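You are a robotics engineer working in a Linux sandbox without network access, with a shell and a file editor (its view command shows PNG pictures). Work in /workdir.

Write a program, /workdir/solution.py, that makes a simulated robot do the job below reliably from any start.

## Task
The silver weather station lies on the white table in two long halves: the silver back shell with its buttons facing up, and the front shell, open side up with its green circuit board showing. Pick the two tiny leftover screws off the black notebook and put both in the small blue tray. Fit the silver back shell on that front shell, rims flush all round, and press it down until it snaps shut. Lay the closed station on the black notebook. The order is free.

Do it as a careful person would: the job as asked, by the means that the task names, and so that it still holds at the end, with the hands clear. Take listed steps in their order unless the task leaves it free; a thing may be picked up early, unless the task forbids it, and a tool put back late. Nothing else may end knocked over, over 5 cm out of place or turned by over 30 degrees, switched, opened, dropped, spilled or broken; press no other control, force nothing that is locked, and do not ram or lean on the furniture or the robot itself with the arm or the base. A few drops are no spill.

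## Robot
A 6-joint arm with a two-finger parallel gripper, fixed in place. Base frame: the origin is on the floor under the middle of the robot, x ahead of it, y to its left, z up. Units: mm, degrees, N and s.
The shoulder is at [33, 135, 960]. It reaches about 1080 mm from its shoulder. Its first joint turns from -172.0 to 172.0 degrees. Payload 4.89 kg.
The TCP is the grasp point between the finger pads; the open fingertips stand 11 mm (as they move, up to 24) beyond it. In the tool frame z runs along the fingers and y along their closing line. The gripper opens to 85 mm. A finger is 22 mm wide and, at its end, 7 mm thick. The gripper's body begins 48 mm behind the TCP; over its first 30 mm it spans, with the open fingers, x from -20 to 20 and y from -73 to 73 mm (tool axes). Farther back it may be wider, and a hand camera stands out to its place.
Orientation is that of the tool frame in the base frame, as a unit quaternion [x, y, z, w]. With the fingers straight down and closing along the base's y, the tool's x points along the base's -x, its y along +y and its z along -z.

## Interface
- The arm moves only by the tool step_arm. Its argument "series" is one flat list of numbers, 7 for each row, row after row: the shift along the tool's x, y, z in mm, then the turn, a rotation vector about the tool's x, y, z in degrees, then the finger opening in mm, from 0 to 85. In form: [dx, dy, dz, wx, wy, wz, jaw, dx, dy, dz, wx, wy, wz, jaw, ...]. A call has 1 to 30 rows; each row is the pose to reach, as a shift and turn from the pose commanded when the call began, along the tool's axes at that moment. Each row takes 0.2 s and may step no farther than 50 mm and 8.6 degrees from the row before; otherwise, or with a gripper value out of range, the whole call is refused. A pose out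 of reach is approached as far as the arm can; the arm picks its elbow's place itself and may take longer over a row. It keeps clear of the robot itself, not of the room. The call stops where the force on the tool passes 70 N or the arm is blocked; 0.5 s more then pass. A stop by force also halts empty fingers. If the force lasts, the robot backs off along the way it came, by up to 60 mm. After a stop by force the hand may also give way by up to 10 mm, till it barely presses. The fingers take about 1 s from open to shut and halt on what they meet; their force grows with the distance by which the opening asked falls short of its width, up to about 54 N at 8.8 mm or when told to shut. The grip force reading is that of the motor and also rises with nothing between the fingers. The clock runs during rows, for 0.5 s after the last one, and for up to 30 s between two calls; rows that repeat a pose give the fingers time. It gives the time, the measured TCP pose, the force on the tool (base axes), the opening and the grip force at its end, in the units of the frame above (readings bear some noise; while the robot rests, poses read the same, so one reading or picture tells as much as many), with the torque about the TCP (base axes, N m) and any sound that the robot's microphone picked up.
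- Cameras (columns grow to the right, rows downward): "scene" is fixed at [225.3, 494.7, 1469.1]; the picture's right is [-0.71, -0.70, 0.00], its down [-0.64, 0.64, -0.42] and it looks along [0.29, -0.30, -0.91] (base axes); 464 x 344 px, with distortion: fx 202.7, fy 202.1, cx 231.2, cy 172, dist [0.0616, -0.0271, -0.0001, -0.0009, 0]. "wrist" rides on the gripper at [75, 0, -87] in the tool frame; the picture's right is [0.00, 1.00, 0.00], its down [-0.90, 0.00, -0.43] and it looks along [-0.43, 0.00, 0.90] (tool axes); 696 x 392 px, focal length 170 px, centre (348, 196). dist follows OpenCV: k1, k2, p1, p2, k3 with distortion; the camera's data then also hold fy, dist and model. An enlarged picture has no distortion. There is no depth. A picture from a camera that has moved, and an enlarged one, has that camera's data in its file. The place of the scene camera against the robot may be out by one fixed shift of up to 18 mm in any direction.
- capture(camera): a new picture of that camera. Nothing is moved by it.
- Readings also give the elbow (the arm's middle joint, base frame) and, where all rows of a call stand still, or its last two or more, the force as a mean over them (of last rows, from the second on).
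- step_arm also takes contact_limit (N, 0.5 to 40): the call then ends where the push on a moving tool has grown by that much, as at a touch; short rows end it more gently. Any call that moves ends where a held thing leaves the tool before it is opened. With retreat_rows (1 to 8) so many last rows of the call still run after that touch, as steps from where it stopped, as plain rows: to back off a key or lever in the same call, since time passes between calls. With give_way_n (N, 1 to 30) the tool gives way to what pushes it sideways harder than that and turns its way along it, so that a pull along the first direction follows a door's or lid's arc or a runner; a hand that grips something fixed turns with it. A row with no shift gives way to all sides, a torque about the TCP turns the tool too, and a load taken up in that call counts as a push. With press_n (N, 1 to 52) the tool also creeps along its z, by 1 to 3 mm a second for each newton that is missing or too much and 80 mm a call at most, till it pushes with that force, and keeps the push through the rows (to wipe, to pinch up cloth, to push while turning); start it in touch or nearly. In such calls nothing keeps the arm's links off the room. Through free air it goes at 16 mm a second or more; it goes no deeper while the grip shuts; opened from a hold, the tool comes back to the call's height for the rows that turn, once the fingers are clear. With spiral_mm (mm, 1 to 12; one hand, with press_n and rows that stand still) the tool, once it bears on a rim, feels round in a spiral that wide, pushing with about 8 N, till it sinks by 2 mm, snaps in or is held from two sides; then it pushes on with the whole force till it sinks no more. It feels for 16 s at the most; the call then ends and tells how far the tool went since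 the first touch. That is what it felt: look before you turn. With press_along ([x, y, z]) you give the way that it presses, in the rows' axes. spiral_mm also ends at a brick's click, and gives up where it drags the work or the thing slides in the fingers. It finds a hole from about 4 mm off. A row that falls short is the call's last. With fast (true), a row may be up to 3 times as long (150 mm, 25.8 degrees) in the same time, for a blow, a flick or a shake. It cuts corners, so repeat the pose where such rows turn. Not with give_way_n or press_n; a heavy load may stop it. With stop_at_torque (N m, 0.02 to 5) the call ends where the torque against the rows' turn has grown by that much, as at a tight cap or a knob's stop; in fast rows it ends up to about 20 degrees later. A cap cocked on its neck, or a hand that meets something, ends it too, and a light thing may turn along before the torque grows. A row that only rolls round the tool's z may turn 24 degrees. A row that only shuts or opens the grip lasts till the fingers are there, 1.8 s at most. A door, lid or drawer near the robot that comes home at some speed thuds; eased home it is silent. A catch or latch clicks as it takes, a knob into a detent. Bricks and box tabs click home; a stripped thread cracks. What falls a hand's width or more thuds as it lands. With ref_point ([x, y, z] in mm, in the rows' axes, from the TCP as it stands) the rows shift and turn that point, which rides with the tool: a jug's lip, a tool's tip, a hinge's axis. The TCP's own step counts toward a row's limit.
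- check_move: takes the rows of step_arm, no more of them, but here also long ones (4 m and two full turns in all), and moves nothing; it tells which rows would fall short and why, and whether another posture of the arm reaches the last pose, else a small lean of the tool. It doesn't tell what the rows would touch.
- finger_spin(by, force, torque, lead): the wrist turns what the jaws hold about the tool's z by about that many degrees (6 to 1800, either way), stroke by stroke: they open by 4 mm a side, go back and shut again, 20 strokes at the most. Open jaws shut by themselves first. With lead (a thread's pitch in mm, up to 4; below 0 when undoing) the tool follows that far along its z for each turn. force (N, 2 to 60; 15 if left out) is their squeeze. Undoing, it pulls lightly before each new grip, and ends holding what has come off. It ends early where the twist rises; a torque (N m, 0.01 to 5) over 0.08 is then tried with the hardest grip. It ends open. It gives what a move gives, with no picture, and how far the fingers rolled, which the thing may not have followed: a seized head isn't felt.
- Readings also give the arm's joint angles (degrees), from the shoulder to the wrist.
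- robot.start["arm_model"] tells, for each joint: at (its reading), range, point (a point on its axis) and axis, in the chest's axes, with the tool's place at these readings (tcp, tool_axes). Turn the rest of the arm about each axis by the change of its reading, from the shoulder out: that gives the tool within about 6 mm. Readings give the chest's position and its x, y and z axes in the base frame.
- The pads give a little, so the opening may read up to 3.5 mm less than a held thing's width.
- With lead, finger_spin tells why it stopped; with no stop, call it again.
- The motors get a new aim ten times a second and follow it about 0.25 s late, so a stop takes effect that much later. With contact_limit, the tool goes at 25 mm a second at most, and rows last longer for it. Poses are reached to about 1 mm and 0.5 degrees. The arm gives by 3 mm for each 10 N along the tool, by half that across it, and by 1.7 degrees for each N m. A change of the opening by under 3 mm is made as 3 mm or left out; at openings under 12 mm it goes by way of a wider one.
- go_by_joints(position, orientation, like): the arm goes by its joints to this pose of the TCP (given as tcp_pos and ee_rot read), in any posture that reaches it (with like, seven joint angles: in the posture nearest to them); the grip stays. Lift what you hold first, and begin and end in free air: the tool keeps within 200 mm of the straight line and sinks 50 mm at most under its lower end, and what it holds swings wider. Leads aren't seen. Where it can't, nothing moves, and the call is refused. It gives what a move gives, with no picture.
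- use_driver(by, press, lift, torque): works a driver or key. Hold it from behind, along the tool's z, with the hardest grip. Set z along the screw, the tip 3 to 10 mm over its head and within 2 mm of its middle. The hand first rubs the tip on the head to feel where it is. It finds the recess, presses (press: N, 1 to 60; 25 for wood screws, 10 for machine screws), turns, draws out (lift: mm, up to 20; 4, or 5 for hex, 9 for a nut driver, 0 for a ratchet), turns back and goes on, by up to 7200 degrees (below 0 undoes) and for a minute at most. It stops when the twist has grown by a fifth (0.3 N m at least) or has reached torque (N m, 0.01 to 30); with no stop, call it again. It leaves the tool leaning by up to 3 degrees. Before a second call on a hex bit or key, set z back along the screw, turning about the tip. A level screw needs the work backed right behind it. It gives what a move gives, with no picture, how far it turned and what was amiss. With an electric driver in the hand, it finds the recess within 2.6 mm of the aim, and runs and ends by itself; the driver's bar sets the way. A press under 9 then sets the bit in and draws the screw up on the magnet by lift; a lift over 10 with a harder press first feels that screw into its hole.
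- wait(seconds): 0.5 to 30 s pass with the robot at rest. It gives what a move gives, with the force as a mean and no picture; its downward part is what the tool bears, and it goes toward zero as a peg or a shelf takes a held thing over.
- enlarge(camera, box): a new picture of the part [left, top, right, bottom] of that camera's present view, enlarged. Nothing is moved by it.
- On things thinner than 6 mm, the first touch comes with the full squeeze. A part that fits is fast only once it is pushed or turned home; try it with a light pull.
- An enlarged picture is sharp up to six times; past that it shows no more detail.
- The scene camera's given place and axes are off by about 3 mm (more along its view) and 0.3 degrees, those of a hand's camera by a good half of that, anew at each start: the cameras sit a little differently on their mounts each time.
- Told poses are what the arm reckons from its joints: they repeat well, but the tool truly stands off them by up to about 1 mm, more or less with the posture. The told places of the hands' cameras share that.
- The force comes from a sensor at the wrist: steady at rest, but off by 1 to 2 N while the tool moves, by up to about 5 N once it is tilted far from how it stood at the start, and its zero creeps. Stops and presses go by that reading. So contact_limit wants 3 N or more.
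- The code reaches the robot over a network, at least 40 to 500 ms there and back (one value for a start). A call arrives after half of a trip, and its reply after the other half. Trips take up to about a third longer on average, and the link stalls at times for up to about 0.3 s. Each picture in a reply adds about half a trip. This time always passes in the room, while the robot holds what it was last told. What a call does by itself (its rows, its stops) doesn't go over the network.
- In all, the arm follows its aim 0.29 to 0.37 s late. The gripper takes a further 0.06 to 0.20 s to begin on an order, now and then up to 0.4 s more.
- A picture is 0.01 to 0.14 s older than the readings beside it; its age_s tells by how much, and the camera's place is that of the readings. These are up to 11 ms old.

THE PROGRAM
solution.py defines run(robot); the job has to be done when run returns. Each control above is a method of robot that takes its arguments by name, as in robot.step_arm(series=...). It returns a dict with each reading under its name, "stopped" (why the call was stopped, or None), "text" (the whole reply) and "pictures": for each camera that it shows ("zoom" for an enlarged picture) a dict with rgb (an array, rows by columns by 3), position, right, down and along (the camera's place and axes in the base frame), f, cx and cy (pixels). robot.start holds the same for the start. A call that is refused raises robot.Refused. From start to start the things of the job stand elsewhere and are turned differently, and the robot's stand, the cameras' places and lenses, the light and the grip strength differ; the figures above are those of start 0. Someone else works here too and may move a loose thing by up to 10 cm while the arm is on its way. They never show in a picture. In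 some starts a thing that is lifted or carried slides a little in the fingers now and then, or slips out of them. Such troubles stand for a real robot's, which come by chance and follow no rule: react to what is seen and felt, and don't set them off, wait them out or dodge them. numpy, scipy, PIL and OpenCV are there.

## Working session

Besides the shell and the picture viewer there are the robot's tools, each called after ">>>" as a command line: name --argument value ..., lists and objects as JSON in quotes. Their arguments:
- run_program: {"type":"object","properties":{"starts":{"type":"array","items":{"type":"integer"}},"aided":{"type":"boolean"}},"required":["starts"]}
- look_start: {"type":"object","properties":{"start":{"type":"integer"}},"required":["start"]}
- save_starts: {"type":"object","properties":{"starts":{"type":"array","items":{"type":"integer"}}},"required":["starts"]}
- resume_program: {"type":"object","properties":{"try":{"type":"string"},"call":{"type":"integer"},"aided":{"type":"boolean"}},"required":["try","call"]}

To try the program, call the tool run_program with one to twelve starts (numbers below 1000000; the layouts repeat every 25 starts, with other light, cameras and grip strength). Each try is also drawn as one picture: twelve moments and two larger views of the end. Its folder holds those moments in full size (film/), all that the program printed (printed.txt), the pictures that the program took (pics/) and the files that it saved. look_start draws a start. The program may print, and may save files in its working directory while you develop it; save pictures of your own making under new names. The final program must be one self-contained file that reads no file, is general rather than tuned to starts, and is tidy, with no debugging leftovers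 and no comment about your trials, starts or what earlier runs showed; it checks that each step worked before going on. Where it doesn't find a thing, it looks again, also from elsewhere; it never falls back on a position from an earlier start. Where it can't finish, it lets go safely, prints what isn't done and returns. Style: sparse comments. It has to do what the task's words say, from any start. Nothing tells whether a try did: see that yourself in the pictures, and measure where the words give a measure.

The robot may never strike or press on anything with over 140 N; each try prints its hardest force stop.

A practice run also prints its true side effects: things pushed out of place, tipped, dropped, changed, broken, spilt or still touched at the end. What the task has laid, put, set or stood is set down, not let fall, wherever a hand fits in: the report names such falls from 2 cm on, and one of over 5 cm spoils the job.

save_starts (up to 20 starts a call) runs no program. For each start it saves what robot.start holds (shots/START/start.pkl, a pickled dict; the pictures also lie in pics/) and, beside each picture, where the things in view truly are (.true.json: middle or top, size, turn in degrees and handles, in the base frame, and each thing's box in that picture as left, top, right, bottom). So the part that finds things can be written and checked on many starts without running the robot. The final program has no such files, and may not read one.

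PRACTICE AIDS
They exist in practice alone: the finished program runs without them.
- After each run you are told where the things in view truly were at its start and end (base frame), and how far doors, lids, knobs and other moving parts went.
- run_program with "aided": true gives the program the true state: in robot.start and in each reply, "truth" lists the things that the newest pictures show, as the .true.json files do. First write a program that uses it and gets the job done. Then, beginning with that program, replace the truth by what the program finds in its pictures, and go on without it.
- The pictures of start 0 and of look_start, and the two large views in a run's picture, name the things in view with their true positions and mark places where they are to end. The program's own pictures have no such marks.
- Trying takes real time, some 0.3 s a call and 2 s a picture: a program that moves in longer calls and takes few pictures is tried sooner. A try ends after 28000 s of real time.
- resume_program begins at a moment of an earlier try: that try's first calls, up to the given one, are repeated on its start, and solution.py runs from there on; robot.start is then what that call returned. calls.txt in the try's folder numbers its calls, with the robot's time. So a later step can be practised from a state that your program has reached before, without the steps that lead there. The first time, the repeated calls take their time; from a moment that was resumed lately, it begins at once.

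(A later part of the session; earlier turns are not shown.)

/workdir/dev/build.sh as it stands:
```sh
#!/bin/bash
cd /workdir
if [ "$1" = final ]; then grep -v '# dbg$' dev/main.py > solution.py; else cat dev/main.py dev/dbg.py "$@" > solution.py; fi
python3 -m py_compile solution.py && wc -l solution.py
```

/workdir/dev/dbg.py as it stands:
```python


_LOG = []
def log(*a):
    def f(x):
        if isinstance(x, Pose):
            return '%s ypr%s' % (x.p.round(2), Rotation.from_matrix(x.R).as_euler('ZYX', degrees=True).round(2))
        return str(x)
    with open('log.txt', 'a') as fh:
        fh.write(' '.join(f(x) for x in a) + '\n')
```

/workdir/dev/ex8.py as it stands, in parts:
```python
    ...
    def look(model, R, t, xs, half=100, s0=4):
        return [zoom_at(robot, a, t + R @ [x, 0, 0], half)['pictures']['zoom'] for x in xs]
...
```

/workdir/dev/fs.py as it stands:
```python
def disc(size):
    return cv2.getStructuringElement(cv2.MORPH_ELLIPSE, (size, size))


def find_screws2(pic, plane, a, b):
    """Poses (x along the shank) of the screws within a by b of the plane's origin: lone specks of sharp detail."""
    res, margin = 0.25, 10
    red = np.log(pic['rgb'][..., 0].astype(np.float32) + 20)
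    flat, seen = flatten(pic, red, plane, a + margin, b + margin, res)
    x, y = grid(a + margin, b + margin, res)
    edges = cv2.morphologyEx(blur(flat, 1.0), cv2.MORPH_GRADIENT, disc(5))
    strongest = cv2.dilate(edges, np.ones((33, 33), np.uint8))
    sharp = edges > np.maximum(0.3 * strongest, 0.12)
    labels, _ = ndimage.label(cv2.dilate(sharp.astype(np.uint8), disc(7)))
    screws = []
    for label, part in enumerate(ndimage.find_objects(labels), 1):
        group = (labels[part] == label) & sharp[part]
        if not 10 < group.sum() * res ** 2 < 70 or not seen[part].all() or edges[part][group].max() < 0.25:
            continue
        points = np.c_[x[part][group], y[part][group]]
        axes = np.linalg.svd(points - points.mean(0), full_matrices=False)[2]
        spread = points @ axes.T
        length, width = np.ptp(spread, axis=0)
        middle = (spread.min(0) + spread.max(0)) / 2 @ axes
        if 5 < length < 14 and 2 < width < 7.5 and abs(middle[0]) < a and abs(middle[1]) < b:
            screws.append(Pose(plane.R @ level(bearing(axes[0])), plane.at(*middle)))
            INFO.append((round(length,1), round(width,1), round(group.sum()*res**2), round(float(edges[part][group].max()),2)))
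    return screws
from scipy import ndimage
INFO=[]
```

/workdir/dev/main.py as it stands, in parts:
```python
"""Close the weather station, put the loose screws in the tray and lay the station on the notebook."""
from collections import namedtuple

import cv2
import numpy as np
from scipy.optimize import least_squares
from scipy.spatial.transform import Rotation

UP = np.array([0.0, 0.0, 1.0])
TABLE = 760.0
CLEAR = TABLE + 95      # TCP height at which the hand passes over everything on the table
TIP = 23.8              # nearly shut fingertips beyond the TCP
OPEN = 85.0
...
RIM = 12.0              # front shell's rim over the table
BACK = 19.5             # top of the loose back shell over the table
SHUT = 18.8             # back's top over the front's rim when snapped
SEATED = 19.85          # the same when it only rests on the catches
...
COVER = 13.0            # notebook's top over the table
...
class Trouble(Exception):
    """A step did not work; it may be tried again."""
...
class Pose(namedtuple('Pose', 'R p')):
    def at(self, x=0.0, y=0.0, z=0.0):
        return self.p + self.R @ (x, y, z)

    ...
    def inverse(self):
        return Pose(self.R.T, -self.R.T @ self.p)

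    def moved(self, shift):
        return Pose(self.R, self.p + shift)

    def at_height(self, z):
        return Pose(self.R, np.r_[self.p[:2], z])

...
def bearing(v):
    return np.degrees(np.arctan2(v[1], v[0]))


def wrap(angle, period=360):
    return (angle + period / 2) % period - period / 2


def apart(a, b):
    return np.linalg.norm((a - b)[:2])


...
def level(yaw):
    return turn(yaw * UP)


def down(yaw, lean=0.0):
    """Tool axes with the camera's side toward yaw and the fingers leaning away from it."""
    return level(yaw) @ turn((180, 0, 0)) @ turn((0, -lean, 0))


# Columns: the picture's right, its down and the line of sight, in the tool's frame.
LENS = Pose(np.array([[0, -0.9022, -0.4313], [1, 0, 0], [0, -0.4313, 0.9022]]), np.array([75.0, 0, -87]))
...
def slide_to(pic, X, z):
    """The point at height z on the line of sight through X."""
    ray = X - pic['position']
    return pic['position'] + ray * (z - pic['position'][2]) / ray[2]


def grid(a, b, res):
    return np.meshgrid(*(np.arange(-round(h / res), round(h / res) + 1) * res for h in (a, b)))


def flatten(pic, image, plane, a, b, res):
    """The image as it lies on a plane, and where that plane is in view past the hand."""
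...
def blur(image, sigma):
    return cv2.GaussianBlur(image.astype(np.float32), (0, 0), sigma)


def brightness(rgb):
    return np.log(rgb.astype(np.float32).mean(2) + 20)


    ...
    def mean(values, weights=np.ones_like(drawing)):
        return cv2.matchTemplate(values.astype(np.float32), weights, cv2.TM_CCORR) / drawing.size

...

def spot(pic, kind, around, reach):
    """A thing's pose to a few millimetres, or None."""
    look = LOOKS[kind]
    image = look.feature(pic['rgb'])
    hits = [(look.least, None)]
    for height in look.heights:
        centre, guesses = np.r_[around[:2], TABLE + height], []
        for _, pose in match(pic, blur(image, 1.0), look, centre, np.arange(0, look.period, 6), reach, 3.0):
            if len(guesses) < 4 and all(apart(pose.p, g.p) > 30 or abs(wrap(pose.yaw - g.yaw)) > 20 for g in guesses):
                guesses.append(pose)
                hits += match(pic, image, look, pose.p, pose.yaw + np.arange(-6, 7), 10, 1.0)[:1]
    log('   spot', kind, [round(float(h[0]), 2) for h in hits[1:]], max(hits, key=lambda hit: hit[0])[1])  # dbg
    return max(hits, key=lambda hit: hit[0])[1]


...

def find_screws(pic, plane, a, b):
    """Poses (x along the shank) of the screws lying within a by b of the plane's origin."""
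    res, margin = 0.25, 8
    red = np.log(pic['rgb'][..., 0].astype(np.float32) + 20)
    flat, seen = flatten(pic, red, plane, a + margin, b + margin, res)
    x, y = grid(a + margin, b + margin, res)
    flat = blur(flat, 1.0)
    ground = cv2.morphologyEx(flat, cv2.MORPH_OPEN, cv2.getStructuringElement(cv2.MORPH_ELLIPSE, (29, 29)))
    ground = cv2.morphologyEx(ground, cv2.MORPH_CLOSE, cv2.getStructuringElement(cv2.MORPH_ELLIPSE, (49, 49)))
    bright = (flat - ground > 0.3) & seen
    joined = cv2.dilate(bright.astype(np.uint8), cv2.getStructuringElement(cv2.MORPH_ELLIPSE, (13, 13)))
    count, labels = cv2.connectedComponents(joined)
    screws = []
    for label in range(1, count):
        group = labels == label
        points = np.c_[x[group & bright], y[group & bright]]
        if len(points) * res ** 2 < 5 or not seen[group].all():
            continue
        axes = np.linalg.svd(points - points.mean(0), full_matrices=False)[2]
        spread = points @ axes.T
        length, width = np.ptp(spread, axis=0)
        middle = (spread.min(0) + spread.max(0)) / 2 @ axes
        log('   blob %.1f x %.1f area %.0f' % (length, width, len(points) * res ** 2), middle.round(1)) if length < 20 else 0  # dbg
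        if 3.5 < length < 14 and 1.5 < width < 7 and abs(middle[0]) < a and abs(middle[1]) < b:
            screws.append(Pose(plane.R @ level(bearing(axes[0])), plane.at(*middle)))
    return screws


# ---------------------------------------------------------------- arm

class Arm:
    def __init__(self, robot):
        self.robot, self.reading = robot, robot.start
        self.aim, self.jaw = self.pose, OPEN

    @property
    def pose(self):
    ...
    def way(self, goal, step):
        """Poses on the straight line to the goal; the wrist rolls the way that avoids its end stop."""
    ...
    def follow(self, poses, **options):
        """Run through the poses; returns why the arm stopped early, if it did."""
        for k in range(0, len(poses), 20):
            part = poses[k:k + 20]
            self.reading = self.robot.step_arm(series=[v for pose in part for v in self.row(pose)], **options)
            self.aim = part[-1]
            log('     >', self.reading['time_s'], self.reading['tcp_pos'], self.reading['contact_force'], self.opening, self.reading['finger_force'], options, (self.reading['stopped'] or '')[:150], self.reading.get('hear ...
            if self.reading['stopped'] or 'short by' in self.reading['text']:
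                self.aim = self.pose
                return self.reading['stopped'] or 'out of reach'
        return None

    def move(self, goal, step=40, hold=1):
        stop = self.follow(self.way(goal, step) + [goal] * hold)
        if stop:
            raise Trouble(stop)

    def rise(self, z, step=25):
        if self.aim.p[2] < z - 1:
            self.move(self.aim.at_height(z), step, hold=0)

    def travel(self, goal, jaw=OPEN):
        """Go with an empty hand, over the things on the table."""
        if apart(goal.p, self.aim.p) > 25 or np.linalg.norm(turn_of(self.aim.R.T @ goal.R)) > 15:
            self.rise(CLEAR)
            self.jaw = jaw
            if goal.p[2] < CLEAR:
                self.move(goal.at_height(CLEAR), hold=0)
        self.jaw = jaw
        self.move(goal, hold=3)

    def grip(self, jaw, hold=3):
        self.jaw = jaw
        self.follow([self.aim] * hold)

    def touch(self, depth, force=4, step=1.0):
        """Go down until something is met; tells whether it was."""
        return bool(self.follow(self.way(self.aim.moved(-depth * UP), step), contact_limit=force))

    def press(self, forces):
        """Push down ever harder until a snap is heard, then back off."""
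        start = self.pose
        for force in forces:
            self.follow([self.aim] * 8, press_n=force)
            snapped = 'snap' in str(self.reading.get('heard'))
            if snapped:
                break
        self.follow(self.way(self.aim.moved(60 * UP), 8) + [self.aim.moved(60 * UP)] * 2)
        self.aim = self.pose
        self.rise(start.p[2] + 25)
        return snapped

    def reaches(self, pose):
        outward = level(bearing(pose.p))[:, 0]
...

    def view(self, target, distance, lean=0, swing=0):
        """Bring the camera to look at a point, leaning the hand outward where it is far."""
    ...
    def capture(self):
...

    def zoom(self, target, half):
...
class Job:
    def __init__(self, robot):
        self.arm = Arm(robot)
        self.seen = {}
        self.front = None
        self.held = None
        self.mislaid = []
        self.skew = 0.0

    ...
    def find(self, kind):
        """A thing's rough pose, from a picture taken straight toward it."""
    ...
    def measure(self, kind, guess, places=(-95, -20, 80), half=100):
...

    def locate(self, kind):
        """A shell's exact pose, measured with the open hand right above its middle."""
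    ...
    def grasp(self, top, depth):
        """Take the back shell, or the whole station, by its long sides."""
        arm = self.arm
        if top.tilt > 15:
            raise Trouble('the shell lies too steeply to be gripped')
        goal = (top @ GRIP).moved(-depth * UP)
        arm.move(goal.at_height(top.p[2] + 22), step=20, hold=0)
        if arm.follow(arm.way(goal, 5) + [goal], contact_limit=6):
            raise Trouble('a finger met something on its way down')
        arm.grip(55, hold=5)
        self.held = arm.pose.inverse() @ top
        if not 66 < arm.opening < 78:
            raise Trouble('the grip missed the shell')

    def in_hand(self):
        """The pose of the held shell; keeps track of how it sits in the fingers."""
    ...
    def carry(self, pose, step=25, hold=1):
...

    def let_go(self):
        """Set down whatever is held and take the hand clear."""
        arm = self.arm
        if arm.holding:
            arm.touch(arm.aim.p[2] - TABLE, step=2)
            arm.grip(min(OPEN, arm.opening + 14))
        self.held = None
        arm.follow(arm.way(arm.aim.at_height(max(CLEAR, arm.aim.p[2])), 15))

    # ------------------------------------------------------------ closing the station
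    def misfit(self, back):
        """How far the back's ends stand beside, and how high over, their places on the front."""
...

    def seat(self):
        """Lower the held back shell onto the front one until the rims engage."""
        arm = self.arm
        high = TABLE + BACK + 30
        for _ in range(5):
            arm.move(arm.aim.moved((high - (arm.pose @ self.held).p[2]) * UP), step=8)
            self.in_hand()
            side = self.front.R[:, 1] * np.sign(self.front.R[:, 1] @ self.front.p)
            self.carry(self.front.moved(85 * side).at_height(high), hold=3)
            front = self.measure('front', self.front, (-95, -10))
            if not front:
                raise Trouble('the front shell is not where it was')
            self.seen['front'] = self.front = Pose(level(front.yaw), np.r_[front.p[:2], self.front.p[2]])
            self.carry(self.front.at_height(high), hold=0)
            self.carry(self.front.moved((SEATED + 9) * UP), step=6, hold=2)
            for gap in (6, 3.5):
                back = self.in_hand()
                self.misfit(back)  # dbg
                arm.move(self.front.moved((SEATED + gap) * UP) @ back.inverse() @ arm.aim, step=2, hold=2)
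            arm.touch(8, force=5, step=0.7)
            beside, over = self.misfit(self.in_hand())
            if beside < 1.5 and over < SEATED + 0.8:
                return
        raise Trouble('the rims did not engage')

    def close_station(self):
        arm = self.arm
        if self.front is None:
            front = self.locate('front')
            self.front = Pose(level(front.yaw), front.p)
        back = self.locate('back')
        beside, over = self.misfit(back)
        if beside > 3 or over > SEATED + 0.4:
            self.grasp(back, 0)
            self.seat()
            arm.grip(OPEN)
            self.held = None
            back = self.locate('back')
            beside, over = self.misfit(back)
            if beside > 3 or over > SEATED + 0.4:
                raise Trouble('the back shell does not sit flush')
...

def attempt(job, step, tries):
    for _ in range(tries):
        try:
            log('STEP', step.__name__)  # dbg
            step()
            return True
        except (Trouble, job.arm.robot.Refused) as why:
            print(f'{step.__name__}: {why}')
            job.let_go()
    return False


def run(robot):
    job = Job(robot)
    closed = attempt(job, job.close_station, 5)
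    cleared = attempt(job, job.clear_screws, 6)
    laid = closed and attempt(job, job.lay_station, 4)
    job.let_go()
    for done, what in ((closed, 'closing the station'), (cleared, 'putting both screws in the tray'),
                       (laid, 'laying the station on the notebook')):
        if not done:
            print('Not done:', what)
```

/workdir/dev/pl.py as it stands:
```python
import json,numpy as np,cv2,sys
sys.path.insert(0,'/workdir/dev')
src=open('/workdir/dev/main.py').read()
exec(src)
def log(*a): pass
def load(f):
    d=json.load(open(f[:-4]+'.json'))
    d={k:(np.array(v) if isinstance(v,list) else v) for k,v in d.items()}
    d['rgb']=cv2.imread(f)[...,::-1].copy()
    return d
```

View /workdir/pics/a.png

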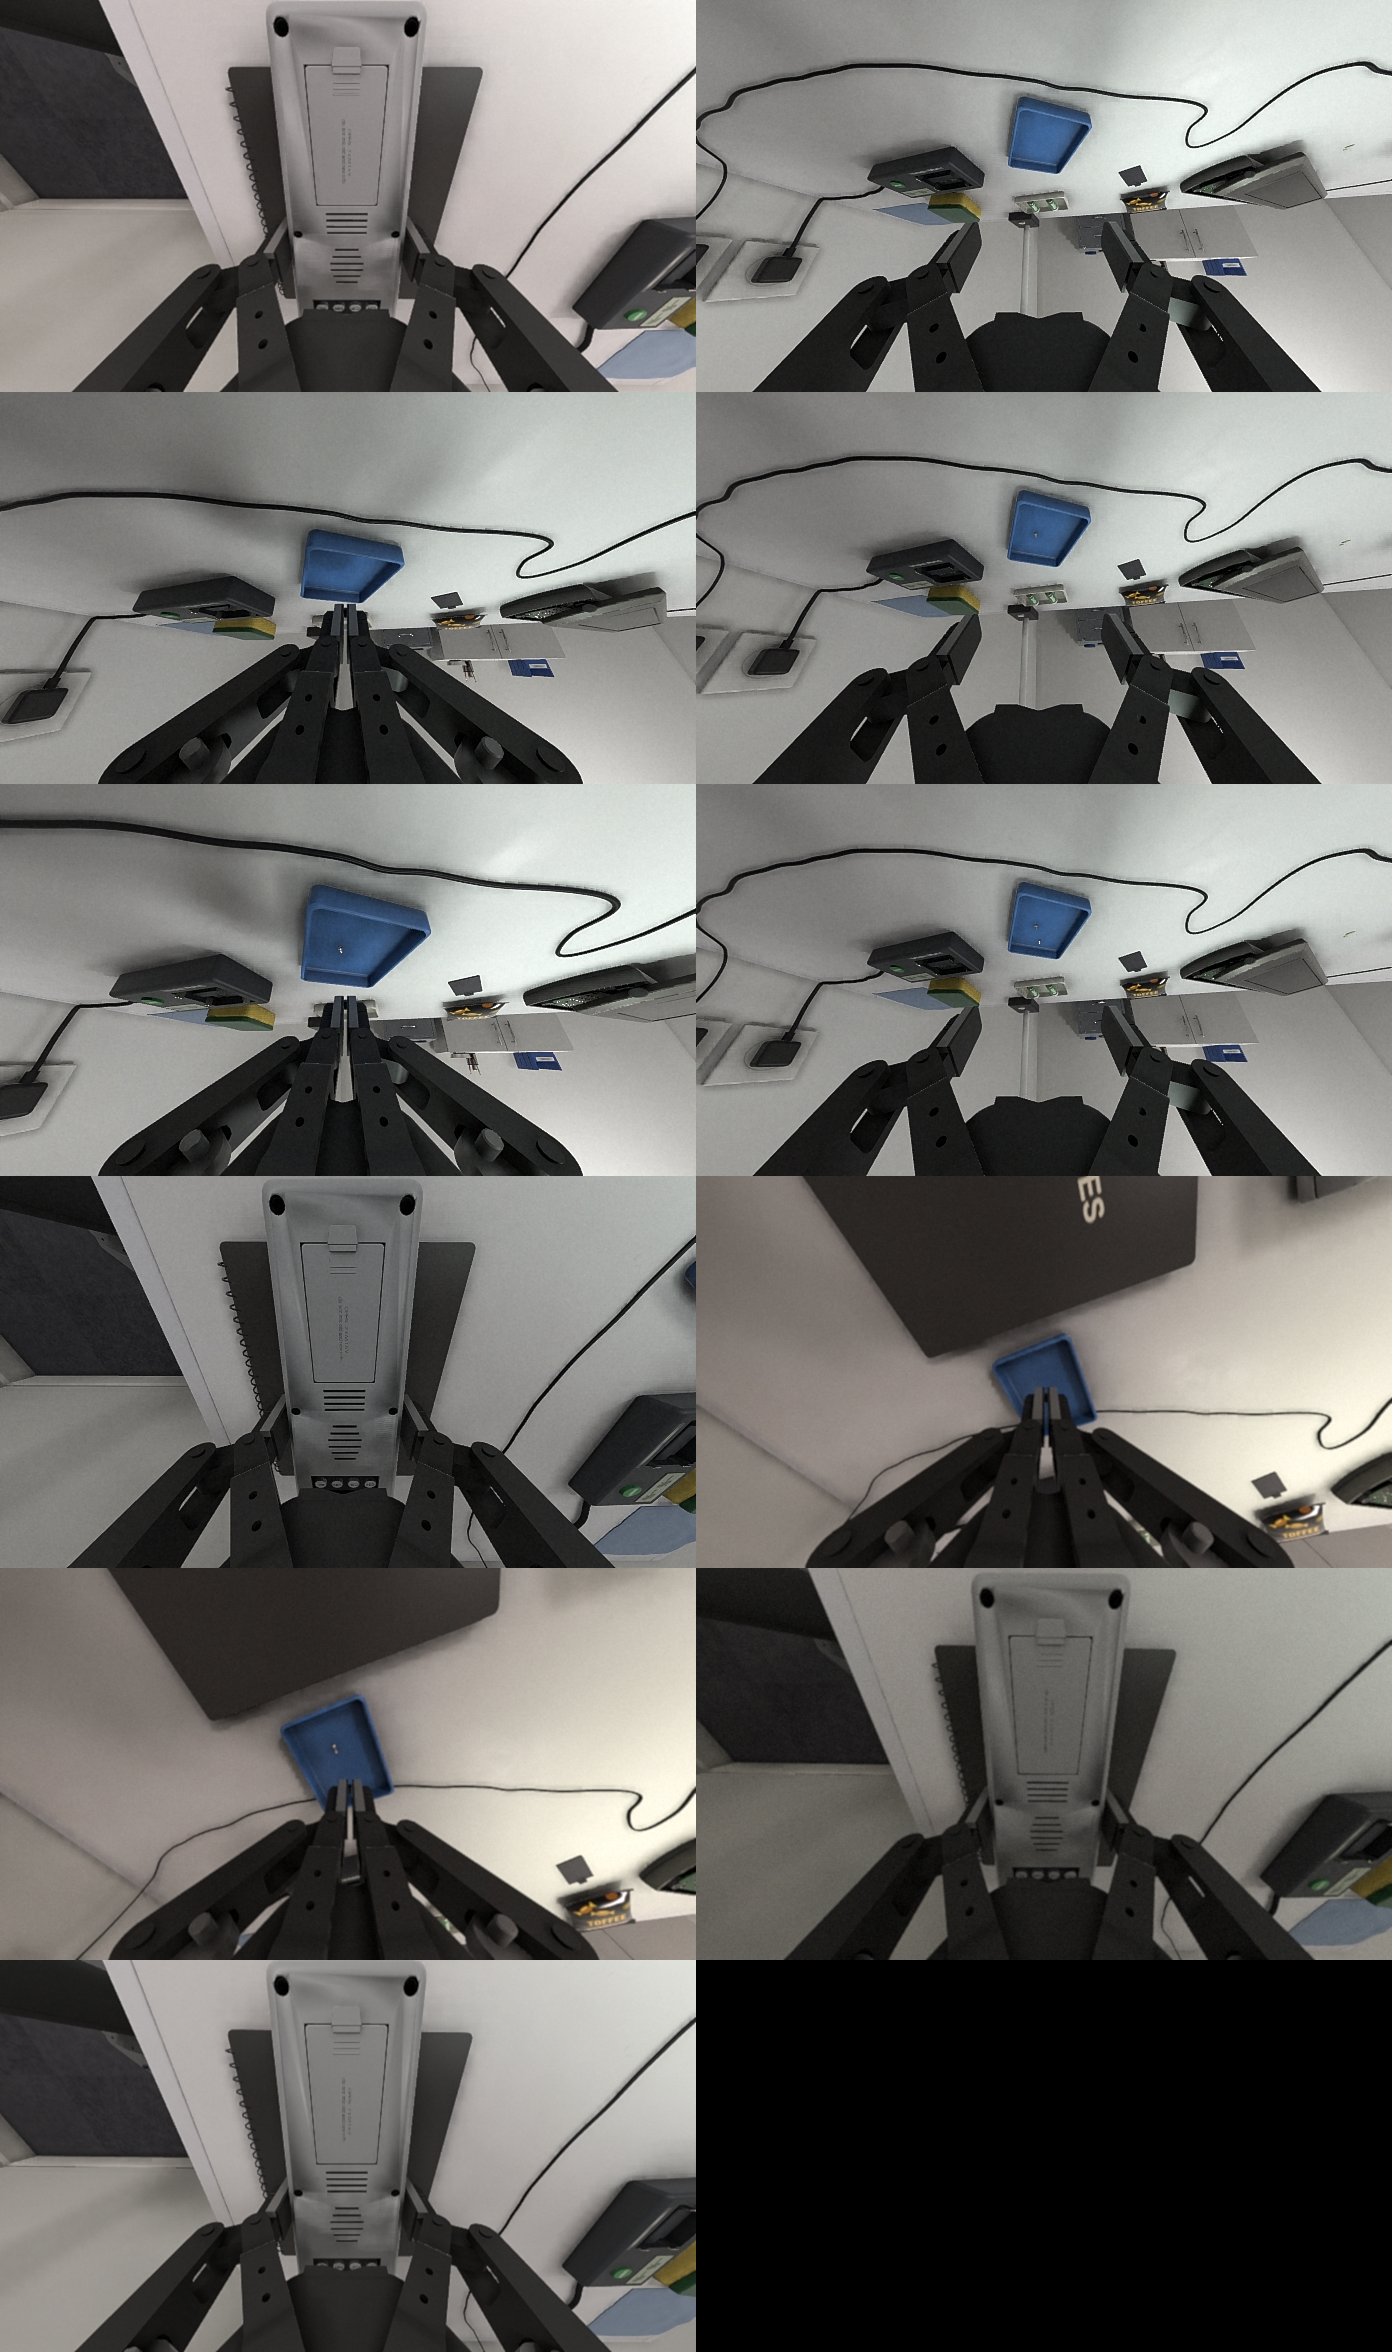

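```bash
cd /workdir && cp dev/main.py dev/main_v1.py && python3 - <<'EOF'
s=open('dev/main.py').read()
def rep(a,b,n=1):
    global s
    assert s.count(a)==n,(a,s.count(a))
    s=s.replace(a,b)
def between(a,b,new):
    global s
    i=s.index(a); j=s.index(b,i) if b else len(s)
    s=s[:i]+new+s[j:]

rep("from collections import namedtuple\n","from collections import namedtuple\nfrom itertools import permutations\n")
rep("from scipy.optimize import least_squares\n","from scipy import ndimage\nfrom scipy.optimize import least_squares\n")
rep("TIP = 23.8 ","LOW = 26.0              # height over the table at which a screw is carried\nTIP = 23.8 ")

rep('''# Columns: the picture's right''','''def detour(station, a, b):
    """The corners to pass between a and b so as to keep off the station."""
    corners = [station.at(x, y) for x in (-165, 165) for y in (-95, 95)]

    def cost(via):
        legs = list(zip([a, *via], [*via, b]))
        local = abs((np.concatenate([np.linspace(p, q, 40) for p, q in legs]) - station.p) @ station.R)
        depth = np.minimum(145 - local[:, 0], 75 - local[:, 1]).max()
        return sum(apart(p, q) for p, q in legs) + 10 * max(depth, 0)

    return min((via for n in range(3) for via in permutations(corners, n)), key=cost)


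# Columns: the picture's right''')

rep('''def spot(pic, kind, around, reach):''','''def spot(pic, kind, around, reach, leeway=0.0):''')
rep("hits = [(look.least, None)]","hits = [(look.least - leeway, None)]")

between("def find_screws(","# ---------------------------------------------------------------- arm",'''def disc(size):
    return cv2.getStructuringElement(cv2.MORPH_ELLIPSE, (size, size))


def find_screws(pic, plane, a, b):
    """Poses (x along the shank) of the screws within a by b of the plane's origin: lone specks of sharp detail."""
    res, margin = 0.25, 10
    red = np.log(pic['rgb'][..., 0].astype(np.float32) + 20)
    flat, seen = flatten(pic, red, plane, a + margin, b + margin, res)
    x, y = grid(a + margin, b + margin, res)
    edges = cv2.morphologyEx(blur(flat, 1.0), cv2.MORPH_GRADIENT, disc(5))
    sharp = edges > np.maximum(0.3 * ndimage.maximum_filter(edges, 33), 0.12)
    labels, _ = ndimage.label(cv2.dilate(sharp.astype(np.uint8), disc(7)))
    screws = []
    for label, part in enumerate(ndimage.find_objects(labels), 1):
        speck = (labels[part] == label) & sharp[part]
        if not 10 < speck.sum() * res ** 2 < 70 or not seen[part].all() or edges[part][speck].max() < 0.25:
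            continue
        points = np.c_[x[part][speck], y[part][speck]]
        axes = np.linalg.svd(points - points.mean(0), full_matrices=False)[2]
        spread = points @ axes.T
        length, width = np.ptp(spread, axis=0)
        middle = (spread.min(0) + spread.max(0)) / 2 @ axes
        if 5 < length < 16 and 2 < width < 7.5 and abs(middle[0]) < a and abs(middle[1]) < b:
            log('   blob %.1f x %.1f area %.0f peak %.2f' % (length, width, len(points) * res ** 2, edges[part][speck].max()), middle.round(1), plane.at(*middle).round(1))  # dbg
            screws.append(Pose(plane.R @ level(bearing(axes[0])), plane.at(*middle)))
    return screws


def notebook_under(pic, book):
    """Whether the dark cover shows on both sides of the station, and ends where it should."""
    image = brightness(pic['rgb'])

    def patches(x):
        return [np.median(flatten(pic, image, Pose(book.R, book.at(x, y)), 4, 3, 1)[0]) for y in (-62, 62)]

    log('   under', np.round(patches(-85) + patches(-45) + patches(-125), 2))  # dbg
    return max(patches(-85) + patches(-45)) < max(patches(-125)) - 0.3


''')

rep('''        self.aim, self.jaw = self.pose, OPEN
''','''        self.aim, self.jaw = self.pose, OPEN
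        self.snapped = False
''')
rep('''            self.aim = part[-1]
''','''            self.aim = part[-1]
            self.snapped |= 'snap' in str(self.reading.get('heard'))
''')
rep('''    def move(self, goal, step=40, hold=1):
        stop = self.follow(self.way(goal, step) + [goal] * hold)
''','''    def move(self, goal, step=40, hold=1, **options):
        stop = self.follow(self.way(goal, step) + [goal] * hold, **options)
''')
rep('''        self.jaw = jaw
        self.move(goal, hold=3)
''','''        self.jaw = jaw
        if goal.p[2] < CLEAR - 25:
            self.move(goal, step=5, hold=3, contact_limit=8)
        else:
            self.move(goal, hold=3)
''')
rep('''            snapped = 'snap' in str(self.reading.get('heard'))
            if snapped:
''','''            if self.snapped:
''')
rep('''        self.rise(start.p[2] + 25)
        return snapped
''','''        self.rise(start.p[2] + 25)
''')
rep('''        self.held = None
        self.mislaid = []
''','''        self.home = None
        self.held = None
        self.placed = 0
        self.mislaid = []
''')
rep('''        if top.tilt > 15:''','''        if top.tilt > 20:''')
rep('''        if arm.follow(arm.way(goal, 5) + [goal], contact_limit=6):
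            raise Trouble('a finger met something on its way down')
''','''        arm.move(goal, step=5, contact_limit=6)
''')

between("    def seat(self):","def attempt(",'''    def seat(self):
        """Lower the held back shell onto the front one until the rims engage."""
        arm = self.arm
        high = TABLE + BACK + 30
        for _ in range(5):
            arm.move(arm.aim.moved((high - (arm.pose @ self.held).p[2]) * UP), step=8)
            self.in_hand()
            side = self.front.R[:, 1] * np.sign(self.front.R[:, 1] @ self.front.p)
            self.carry(self.front.moved(85 * side).at_height(high), hold=3)
            front = self.measure('front', self.front, (-95, -10))
            if not front:
                self.front = None
                self.carry(self.home.at_height(high))
                raise Trouble('the front shell is not where it was')
            self.seen['front'] = self.front = Pose(level(front.yaw), np.r_[front.p[:2], self.front.p[2]])
            self.carry(self.front.at_height(high), hold=0)
            self.carry(self.front.moved((SEATED + 9) * UP), step=6, hold=2)
            for gap in (6, 3.5):
                back = self.in_hand()
                self.misfit(back)  # dbg
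                arm.move(self.front.moved((SEATED + gap) * UP) @ back.inverse() @ arm.aim, step=2, hold=2)
            arm.touch(8, force=5, step=0.7)
            beside, over = self.misfit(self.in_hand())
            if arm.snapped or (beside < 1.4 and over < SEATED + 1.5):
                return
        raise Trouble('the rims did not engage')

    def fit_back(self):
        if self.front is None:
            front = self.locate('front')
            self.front = Pose(level(front.yaw), front.p)
        back = self.locate('back')
        if self.home is None:
            self.home = Pose(level(back.yaw), back.p)
        self.grasp(back, 0)
        self.seat()
        self.arm.grip(OPEN)
        self.held = None

    def close_station(self):
        arm = self.arm
        if not arm.snapped:
            self.fit_back()
        back = self.locate('back')
        beside, before = self.misfit(back)
        if not arm.snapped and (beside > 2.5 or before > SEATED + 1.5):
            raise Trouble('the back shell does not sit flush')
        arm.grip(0)
        arm.move(Pose(down(back.yaw + 180), back.p + (TIP + 6) * UP), step=15)
        if not arm.touch(10):
            raise Trouble('the fingers did not meet the shell')
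        arm.press((30, 38, 45, 52))
        _, over = self.misfit(self.locate('back'))
        if over > (SHUT + 1.3 if arm.snapped else min(SHUT + 0.4, before - 0.8)):
            raise Trouble('the station did not snap shut')

    # ------------------------------------------------------------ screws

    def screws_on(self, kind, expected):
        """The screws on the notebook or in the tray; looks from a second side if some are missing."""
        height, a, b, half = {'notebook': (COVER + 1.5, 103, 64, 150), 'tray': (5, 42, 32, 80)}[kind]
        thing = self.find(kind)
        square = wrap(thing.yaw + 90 - bearing(thing.p), 180) if kind == 'notebook' else 0
        for swing in (square, square - 30):
            self.arm.view(thing.p, 200, swing=swing)
            thing = self.seen[kind] = spot(self.arm.capture(), kind, thing.p, 130) or thing
            screws = find_screws(self.arm.zoom(thing.p, half), thing.at_height(TABLE + height), a, b)
            if len(screws) >= expected:
                break
        return screws

    def strays(self):
        """Yields what may be screws on the bare table, nearest to where one was lost first."""
        centres = self.mislaid + [self.seen['notebook'].p, self.seen['tray'].p]
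        ring = [centres[0] + level(angle) @ (140, 0, 0) for angle in range(0, 360, 60)]
        covered = [(self.seen[kind], size) for kind, size in
                   (('notebook', (108, 85)), ('tray', (50, 40)), ('back', (125, 50))) if kind in self.seen]
        for target in centres[:1] + ring + centres[1:]:
            log('stray search', target.round())  # dbg
            plane = Pose(level(bearing(target)), target).at_height(TABLE + 1.5)
            try:
                self.arm.view(plane.p, 200)
            except Trouble:
                continue
            specks = find_screws(self.arm.zoom(plane.p, 150), plane, 120, 170)
            for speck in sorted(specks, key=lambda s: apart(s.p, centres[0]))[:8]:
                if not any((abs(thing.inverse().at(*speck.p)[:2]) < size).all() for thing, size in covered):
                    yield speck

    def hover(self, screw):
        """Line the fingers up with a screw from just above it; returns its pose as seen from there, or None."""
        for _ in range(4):
            free = bearing(screw.p) + 180
            R = down(free + wrap(screw.yaw - free, 180))
            above = Pose(R, screw.p - R @ (9, 0, TIP + 20))
            if not self.arm.reaches(above):
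                return None
            self.arm.travel(above, jaw=18)
            near = find_screws(self.arm.zoom(screw.p, 58), Pose(level(above.yaw), screw.p), 15, 12)
            if not near:
                return None
            last, screw = screw, min(near, key=lambda s: apart(s.p, screw.p))
            log('   screw', screw)  # dbg
            if apart(screw.p, last.p) < 3 and abs(wrap(screw.yaw - last.yaw, 180)) < 10:
                break
        return Pose(level(above.yaw), screw.p)

    def first_true(self, specks):
        """The first of these that is still a screw from close by, with the hand above it."""
        return next(filter(None, map(self.hover, specks)), None)

    def pick_screw(self, screw):
        """A gentle pinch rides over the head less often; a screw that stands upright needs a full one."""
        arm = self.arm
        for jaw in (2.5, 2.5, 0, 2.5, 0):
            arm.move(Pose(down(screw.yaw), screw.at(0, self.skew, TIP + 3)), step=5, hold=2, contact_limit=8)
            if not arm.touch(12, force=3):
                raise Trouble('the fingers did not meet the ground under the screw')
            arm.grip(jaw, hold=4)
            arm.follow(arm.way(arm.aim.moved(7 * UP), 3) + [arm.aim.moved(7 * UP)])
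            if arm.holding:
                return
            log('MISS')  # dbg
            screw = self.hover(screw) or screw
        raise Trouble('the fingers missed the screw')

    def fingertips_at(self, place):
        """A pose with the fingertips on the table's plane there, leaning as little as the reach allows."""
        for lean in range(0, 50, 10):
            R = down(bearing(place) + 180, lean)
            pose = Pose(R, np.r_[place[:2], TABLE] - R @ (0, 0, TIP) + 11 * np.sin(np.radians(lean)) * UP)
            if self.arm.reaches(pose.moved(LOW * UP)) and self.arm.reaches(pose):
                break
        return pose

    def deliver_screw(self, taken):
        """Carry the held screw low, round the station, and set it on a free part of the tray's floor."""
        arm, tray = self.arm, self.seen['tray']
        used = [screw.p - tray.p for screw in taken]
        offset = max((tray.R[:, 0] * x for x in (-12, 12)), key=lambda o: min((apart(o, u) for u in used), default=0))
        for _ in range(3):
            floor = self.fingertips_at(tray.p + offset)
            arm.rise(TABLE + LOW + TIP, step=8)
            for corner in detour(self.seen['back'], arm.aim.p, floor.p) if 'back' in self.seen else ():
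                arm.move(Pose(arm.aim.R, corner).at_height(arm.aim.p[2]), step=18, hold=0)
            arm.move(floor.moved(LOW * UP), step=18, hold=2)
            last, tray = tray, spot(arm.capture(), 'tray', tray.p, 130, leeway=0.15)
            if not tray:
                break
            if apart(tray.p, last.p) < 20:
                arm.touch(LOW + 3, force=3, step=1.5)
                if not arm.holding:
                    raise Trouble('the screw slipped')
                if arm.pose.p[2] < floor.p[2] + 13:
                    arm.move(arm.aim.moved(1.5 * UP), hold=0)
                    arm.grip(14)
                    arm.rise(CLEAR, step=12)
                    return
            self.seen['tray'] = tray
        raise Trouble('the tray is not where it was')

    def clear_screws(self):
        for _ in range(5):
            taken = self.screws_on('tray', min(self.placed, 2))
            screw = self.first_true(self.screws_on('notebook', int(len(taken) < 2)))
            if not screw and len(taken) >= 2:
                return
            screw = screw or self.first_true(self.strays())
            if not screw:
                break
            try:
                self.pick_screw(screw)
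                self.deliver_screw(taken)
            except Trouble:
                self.mislaid.insert(0, self.arm.pose.p)
                raise
            self.placed += 1
        raise Trouble('a screw is missing')

    # ------------------------------------------------------------ laying the station

    def lay_station(self):
        arm = self.arm
        if 'notebook' not in self.seen or apart(self.seen['back'].p, self.seen['notebook'].p) > 230:
            if self.first_true(self.screws_on('notebook', 0)):
                raise Trouble('a screw still lies on the notebook')
        book, top = self.seen['notebook'], self.locate('back')
        goal = Pose(level(top.yaw + wrap(book.yaw - top.yaw, 180)), book.p)
        height = TABLE + COVER + RIM + SHUT
        self.grasp(top, 11)
        arm.move(arm.aim.moved(max(height + 14 - top.p[2], 14) * UP), step=6)
        self.in_hand()
        self.carry(goal.at_height(height + 14), hold=2)
        if not notebook_under(arm.capture(), goal):
            self.carry(self.seen['front'].at_height(height + 14))
            self.in_hand()
            raise Trouble('the notebook is not where it was')
        top = self.in_hand()
        for _ in range(4):
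            self.carry(goal.at_height(height + 6), step=5)
            arm.touch(16, force=5)
            top = self.in_hand()
            if top.tilt < 1.5:
                break
        arm.grip(OPEN)
        self.held = None
        top = self.locate('back')
        if apart(top.p, book.p) > 25 or top.tilt > 2 or abs(top.p[2] - height) > 6:
            raise Trouble('the station does not lie flat on the notebook')


''')
rep("        top = self.in_hand()\n        for _ in range(4):\n            self.carry(goal","        self.in_hand()\n        for _ in range(4):\n            self.carry(goal")
rep("            top = self.in_hand()\n            if top.tilt < 1.5:","            if self.in_hand().tilt < 1.5:")
rep("job.clear_screws, 6)","job.clear_screws, 5)")
open('dev/main.py','w').write(s)
EOF
cat > dev/t6.py <<'EOF'
exec(open('/workdir/dev/pl.py').read())
import glob
def log(*a): print('   ',*a)
for n in (141,142,147,154,159,163,168):
    p=load(f'runs/020_start3/pics/{n}_zoom.png'); print(n)
    find_screws(p,Pose(level(40),np.array([660,550,761.5])),120,170)
for f in ['runs/018_start0/pics/125_zoom.png','runs/018_start3/pics/118_zoom.png','runs/018_start5/pics/157_zoom.png','runs/018_start18/pics/161_zoom.png']:
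    p=load(f); print(f); c=slide_to(p,p['position']+p['along']+(348-p['cx'])/p['f']*p['right']+(196-p['cy'])/p['f']*p['down'],761.5)
    find_screws(p,Pose(level(bearing(c)),c),120,170)
for f,b in (('runs/018_start0/pics/286_wrist.png',(749.26,280.79)),('runs/018_start3/pics/272_wrist.png',(713.4,319.5))):
    for dx,dy in ((0,0),(0,25),(0,-25),(30,0),(-30,0)):
        B=Pose(level(-45),np.array([*b,773.])); print(dx,dy,notebook_under(load(f),Pose(B.R,B.at(dx,dy))))
S=Pose(level(-45),np.array([530,530,790.]))
for a,b in (((245,13),(-157,115)),((315,-47),(0,200)),((245,13),(300,200)),((0,-70),(0,200)),((0,55),(200,200)),((-50,55),(-157,115))):
    print(a,b,[S.inverse().at(*c)[:2].round() for c in detour(S,S.at(*a),S.at(*b))])
EOF
python3 dev/t6.py
```

```text
141
       blob 10.1 x 3.8 area 22 peak 0.48 [ 52.  -30.3] [719.3 560.3 761.5]
142
       blob 10.5 x 4.3 area 28 peak 0.54 [ 52.1 -30.5] [719.5 560.1 761.5]
147
       blob 9.8 x 4.2 area 25 peak 0.54 [ 52.3 -30.6] [719.7 560.2 761.5]
154
       blob 9.3 x 3.3 area 20 peak 0.81 [ 53.9 -31.2] [721.4 560.7 761.5]
159
       blob 10.6 x 4.7 area 25 peak 0.65 [ 52.  -31.4] [720.1 559.4 761.5]
163
       blob 10.7 x 5.7 area 37 peak 0.74 [ 50.1 -31.3] [718.5 558.2 761.5]
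168
       blob 9.3 x 3.8 area 19 peak 0.62 [ 53.6 -33.8] [722.8 558.6 761.5]
runs/018_start0/pics/125_zoom.png
       blob 10.3 x 4.4 area 28 peak 1.13 [-46.5  17.7] [700.7 283.9 761.5]
       blob 10.1 x 5.2 area 25 peak 0.81 [-104.5   50.1] [635.  293.6 761.5]
runs/018_start3/pics/118_zoom.png
       blob 10.9 x 5.1 area 38 peak 0.69 [ 41.  -24.7] [761.9 315.  761.5]
       blob 10.5 x 4.7 area 32 peak 1.01 [-45.   22.4] [664.1 322.8 761.5]
runs/018_start5/pics/157_zoom.png
       blob 10.4 x 4.7 area 35 peak 0.81 [ 40.2 -26. ] [798.  348.7 761.5]
       blob 5.6 x 4.3 area 16 peak 0.97 [-81.3   2.4] [676.  322.4 761.5]
       blob 10.6 x 4.3 area 30 peak 1.14 [-44.5  22.5] [700.7 356.3 761.5]
runs/018_start18/pics/161_zoom.png
       blob 13.6 x 3.8 area 32 peak 0.83 [-13.8  -9.6] [922.  580.8 761.5]
       under [4.19 4.46 4.11 4.31 5.35 5.43]
0 0 True
       under [5.18 5.38 4.99 5.32 5.05 5.47]
0 25 False
       under [5.34 5.14 5.33 4.96 5.36 5.12]
0 -25 False
       under [4.11 4.32 4.13 4.31 4.24 4.57]
30 0 False
       under [5.32 5.38 4.14 4.4  5.35 5.47]
-30 0 False
       under [3.93 4.19 3.8  4.02 5.08 5.15]
0 0 True
       under [4.87 5.09 4.67 5.01 4.72 5.18]
0 25 False
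       under [5.05 4.83 5.02 4.68 5.1  3.68]
0 -25 False
       under [3.81 4.04 3.82 4.02 3.98 4.29]
30 0 False
       under [5.05 5.11 3.84 4.11 5.09 5.18]
-30 0 False
(245, 13) (-157, 115) [array([165.,  95.])]
(315, -47) (0, 200) []
(245, 13) (300, 200) []
(0, -70) (0, 200) [array([-165.,  -95.]), array([-165.,   95.])]
(0, 55) (200, 200) []
(-50, 55) (-157, 115) []
```

```bash
cd /workdir && python3 - <<'EOF'
s=open('dev/main.py').read()
a='''            arm.grip(min(OPEN, arm.opening + 14))
        self.held = None
'''
b='''            arm.grip(min(OPEN, arm.opening + 14))
        if self.held:
            self.seen['back'], self.held = arm.pose @ self.held, None
'''
assert a in s
open('dev/main.py','w').write(s.replace(a,b))
EOF
dev/build.sh
```

```text
790 solution.py
```

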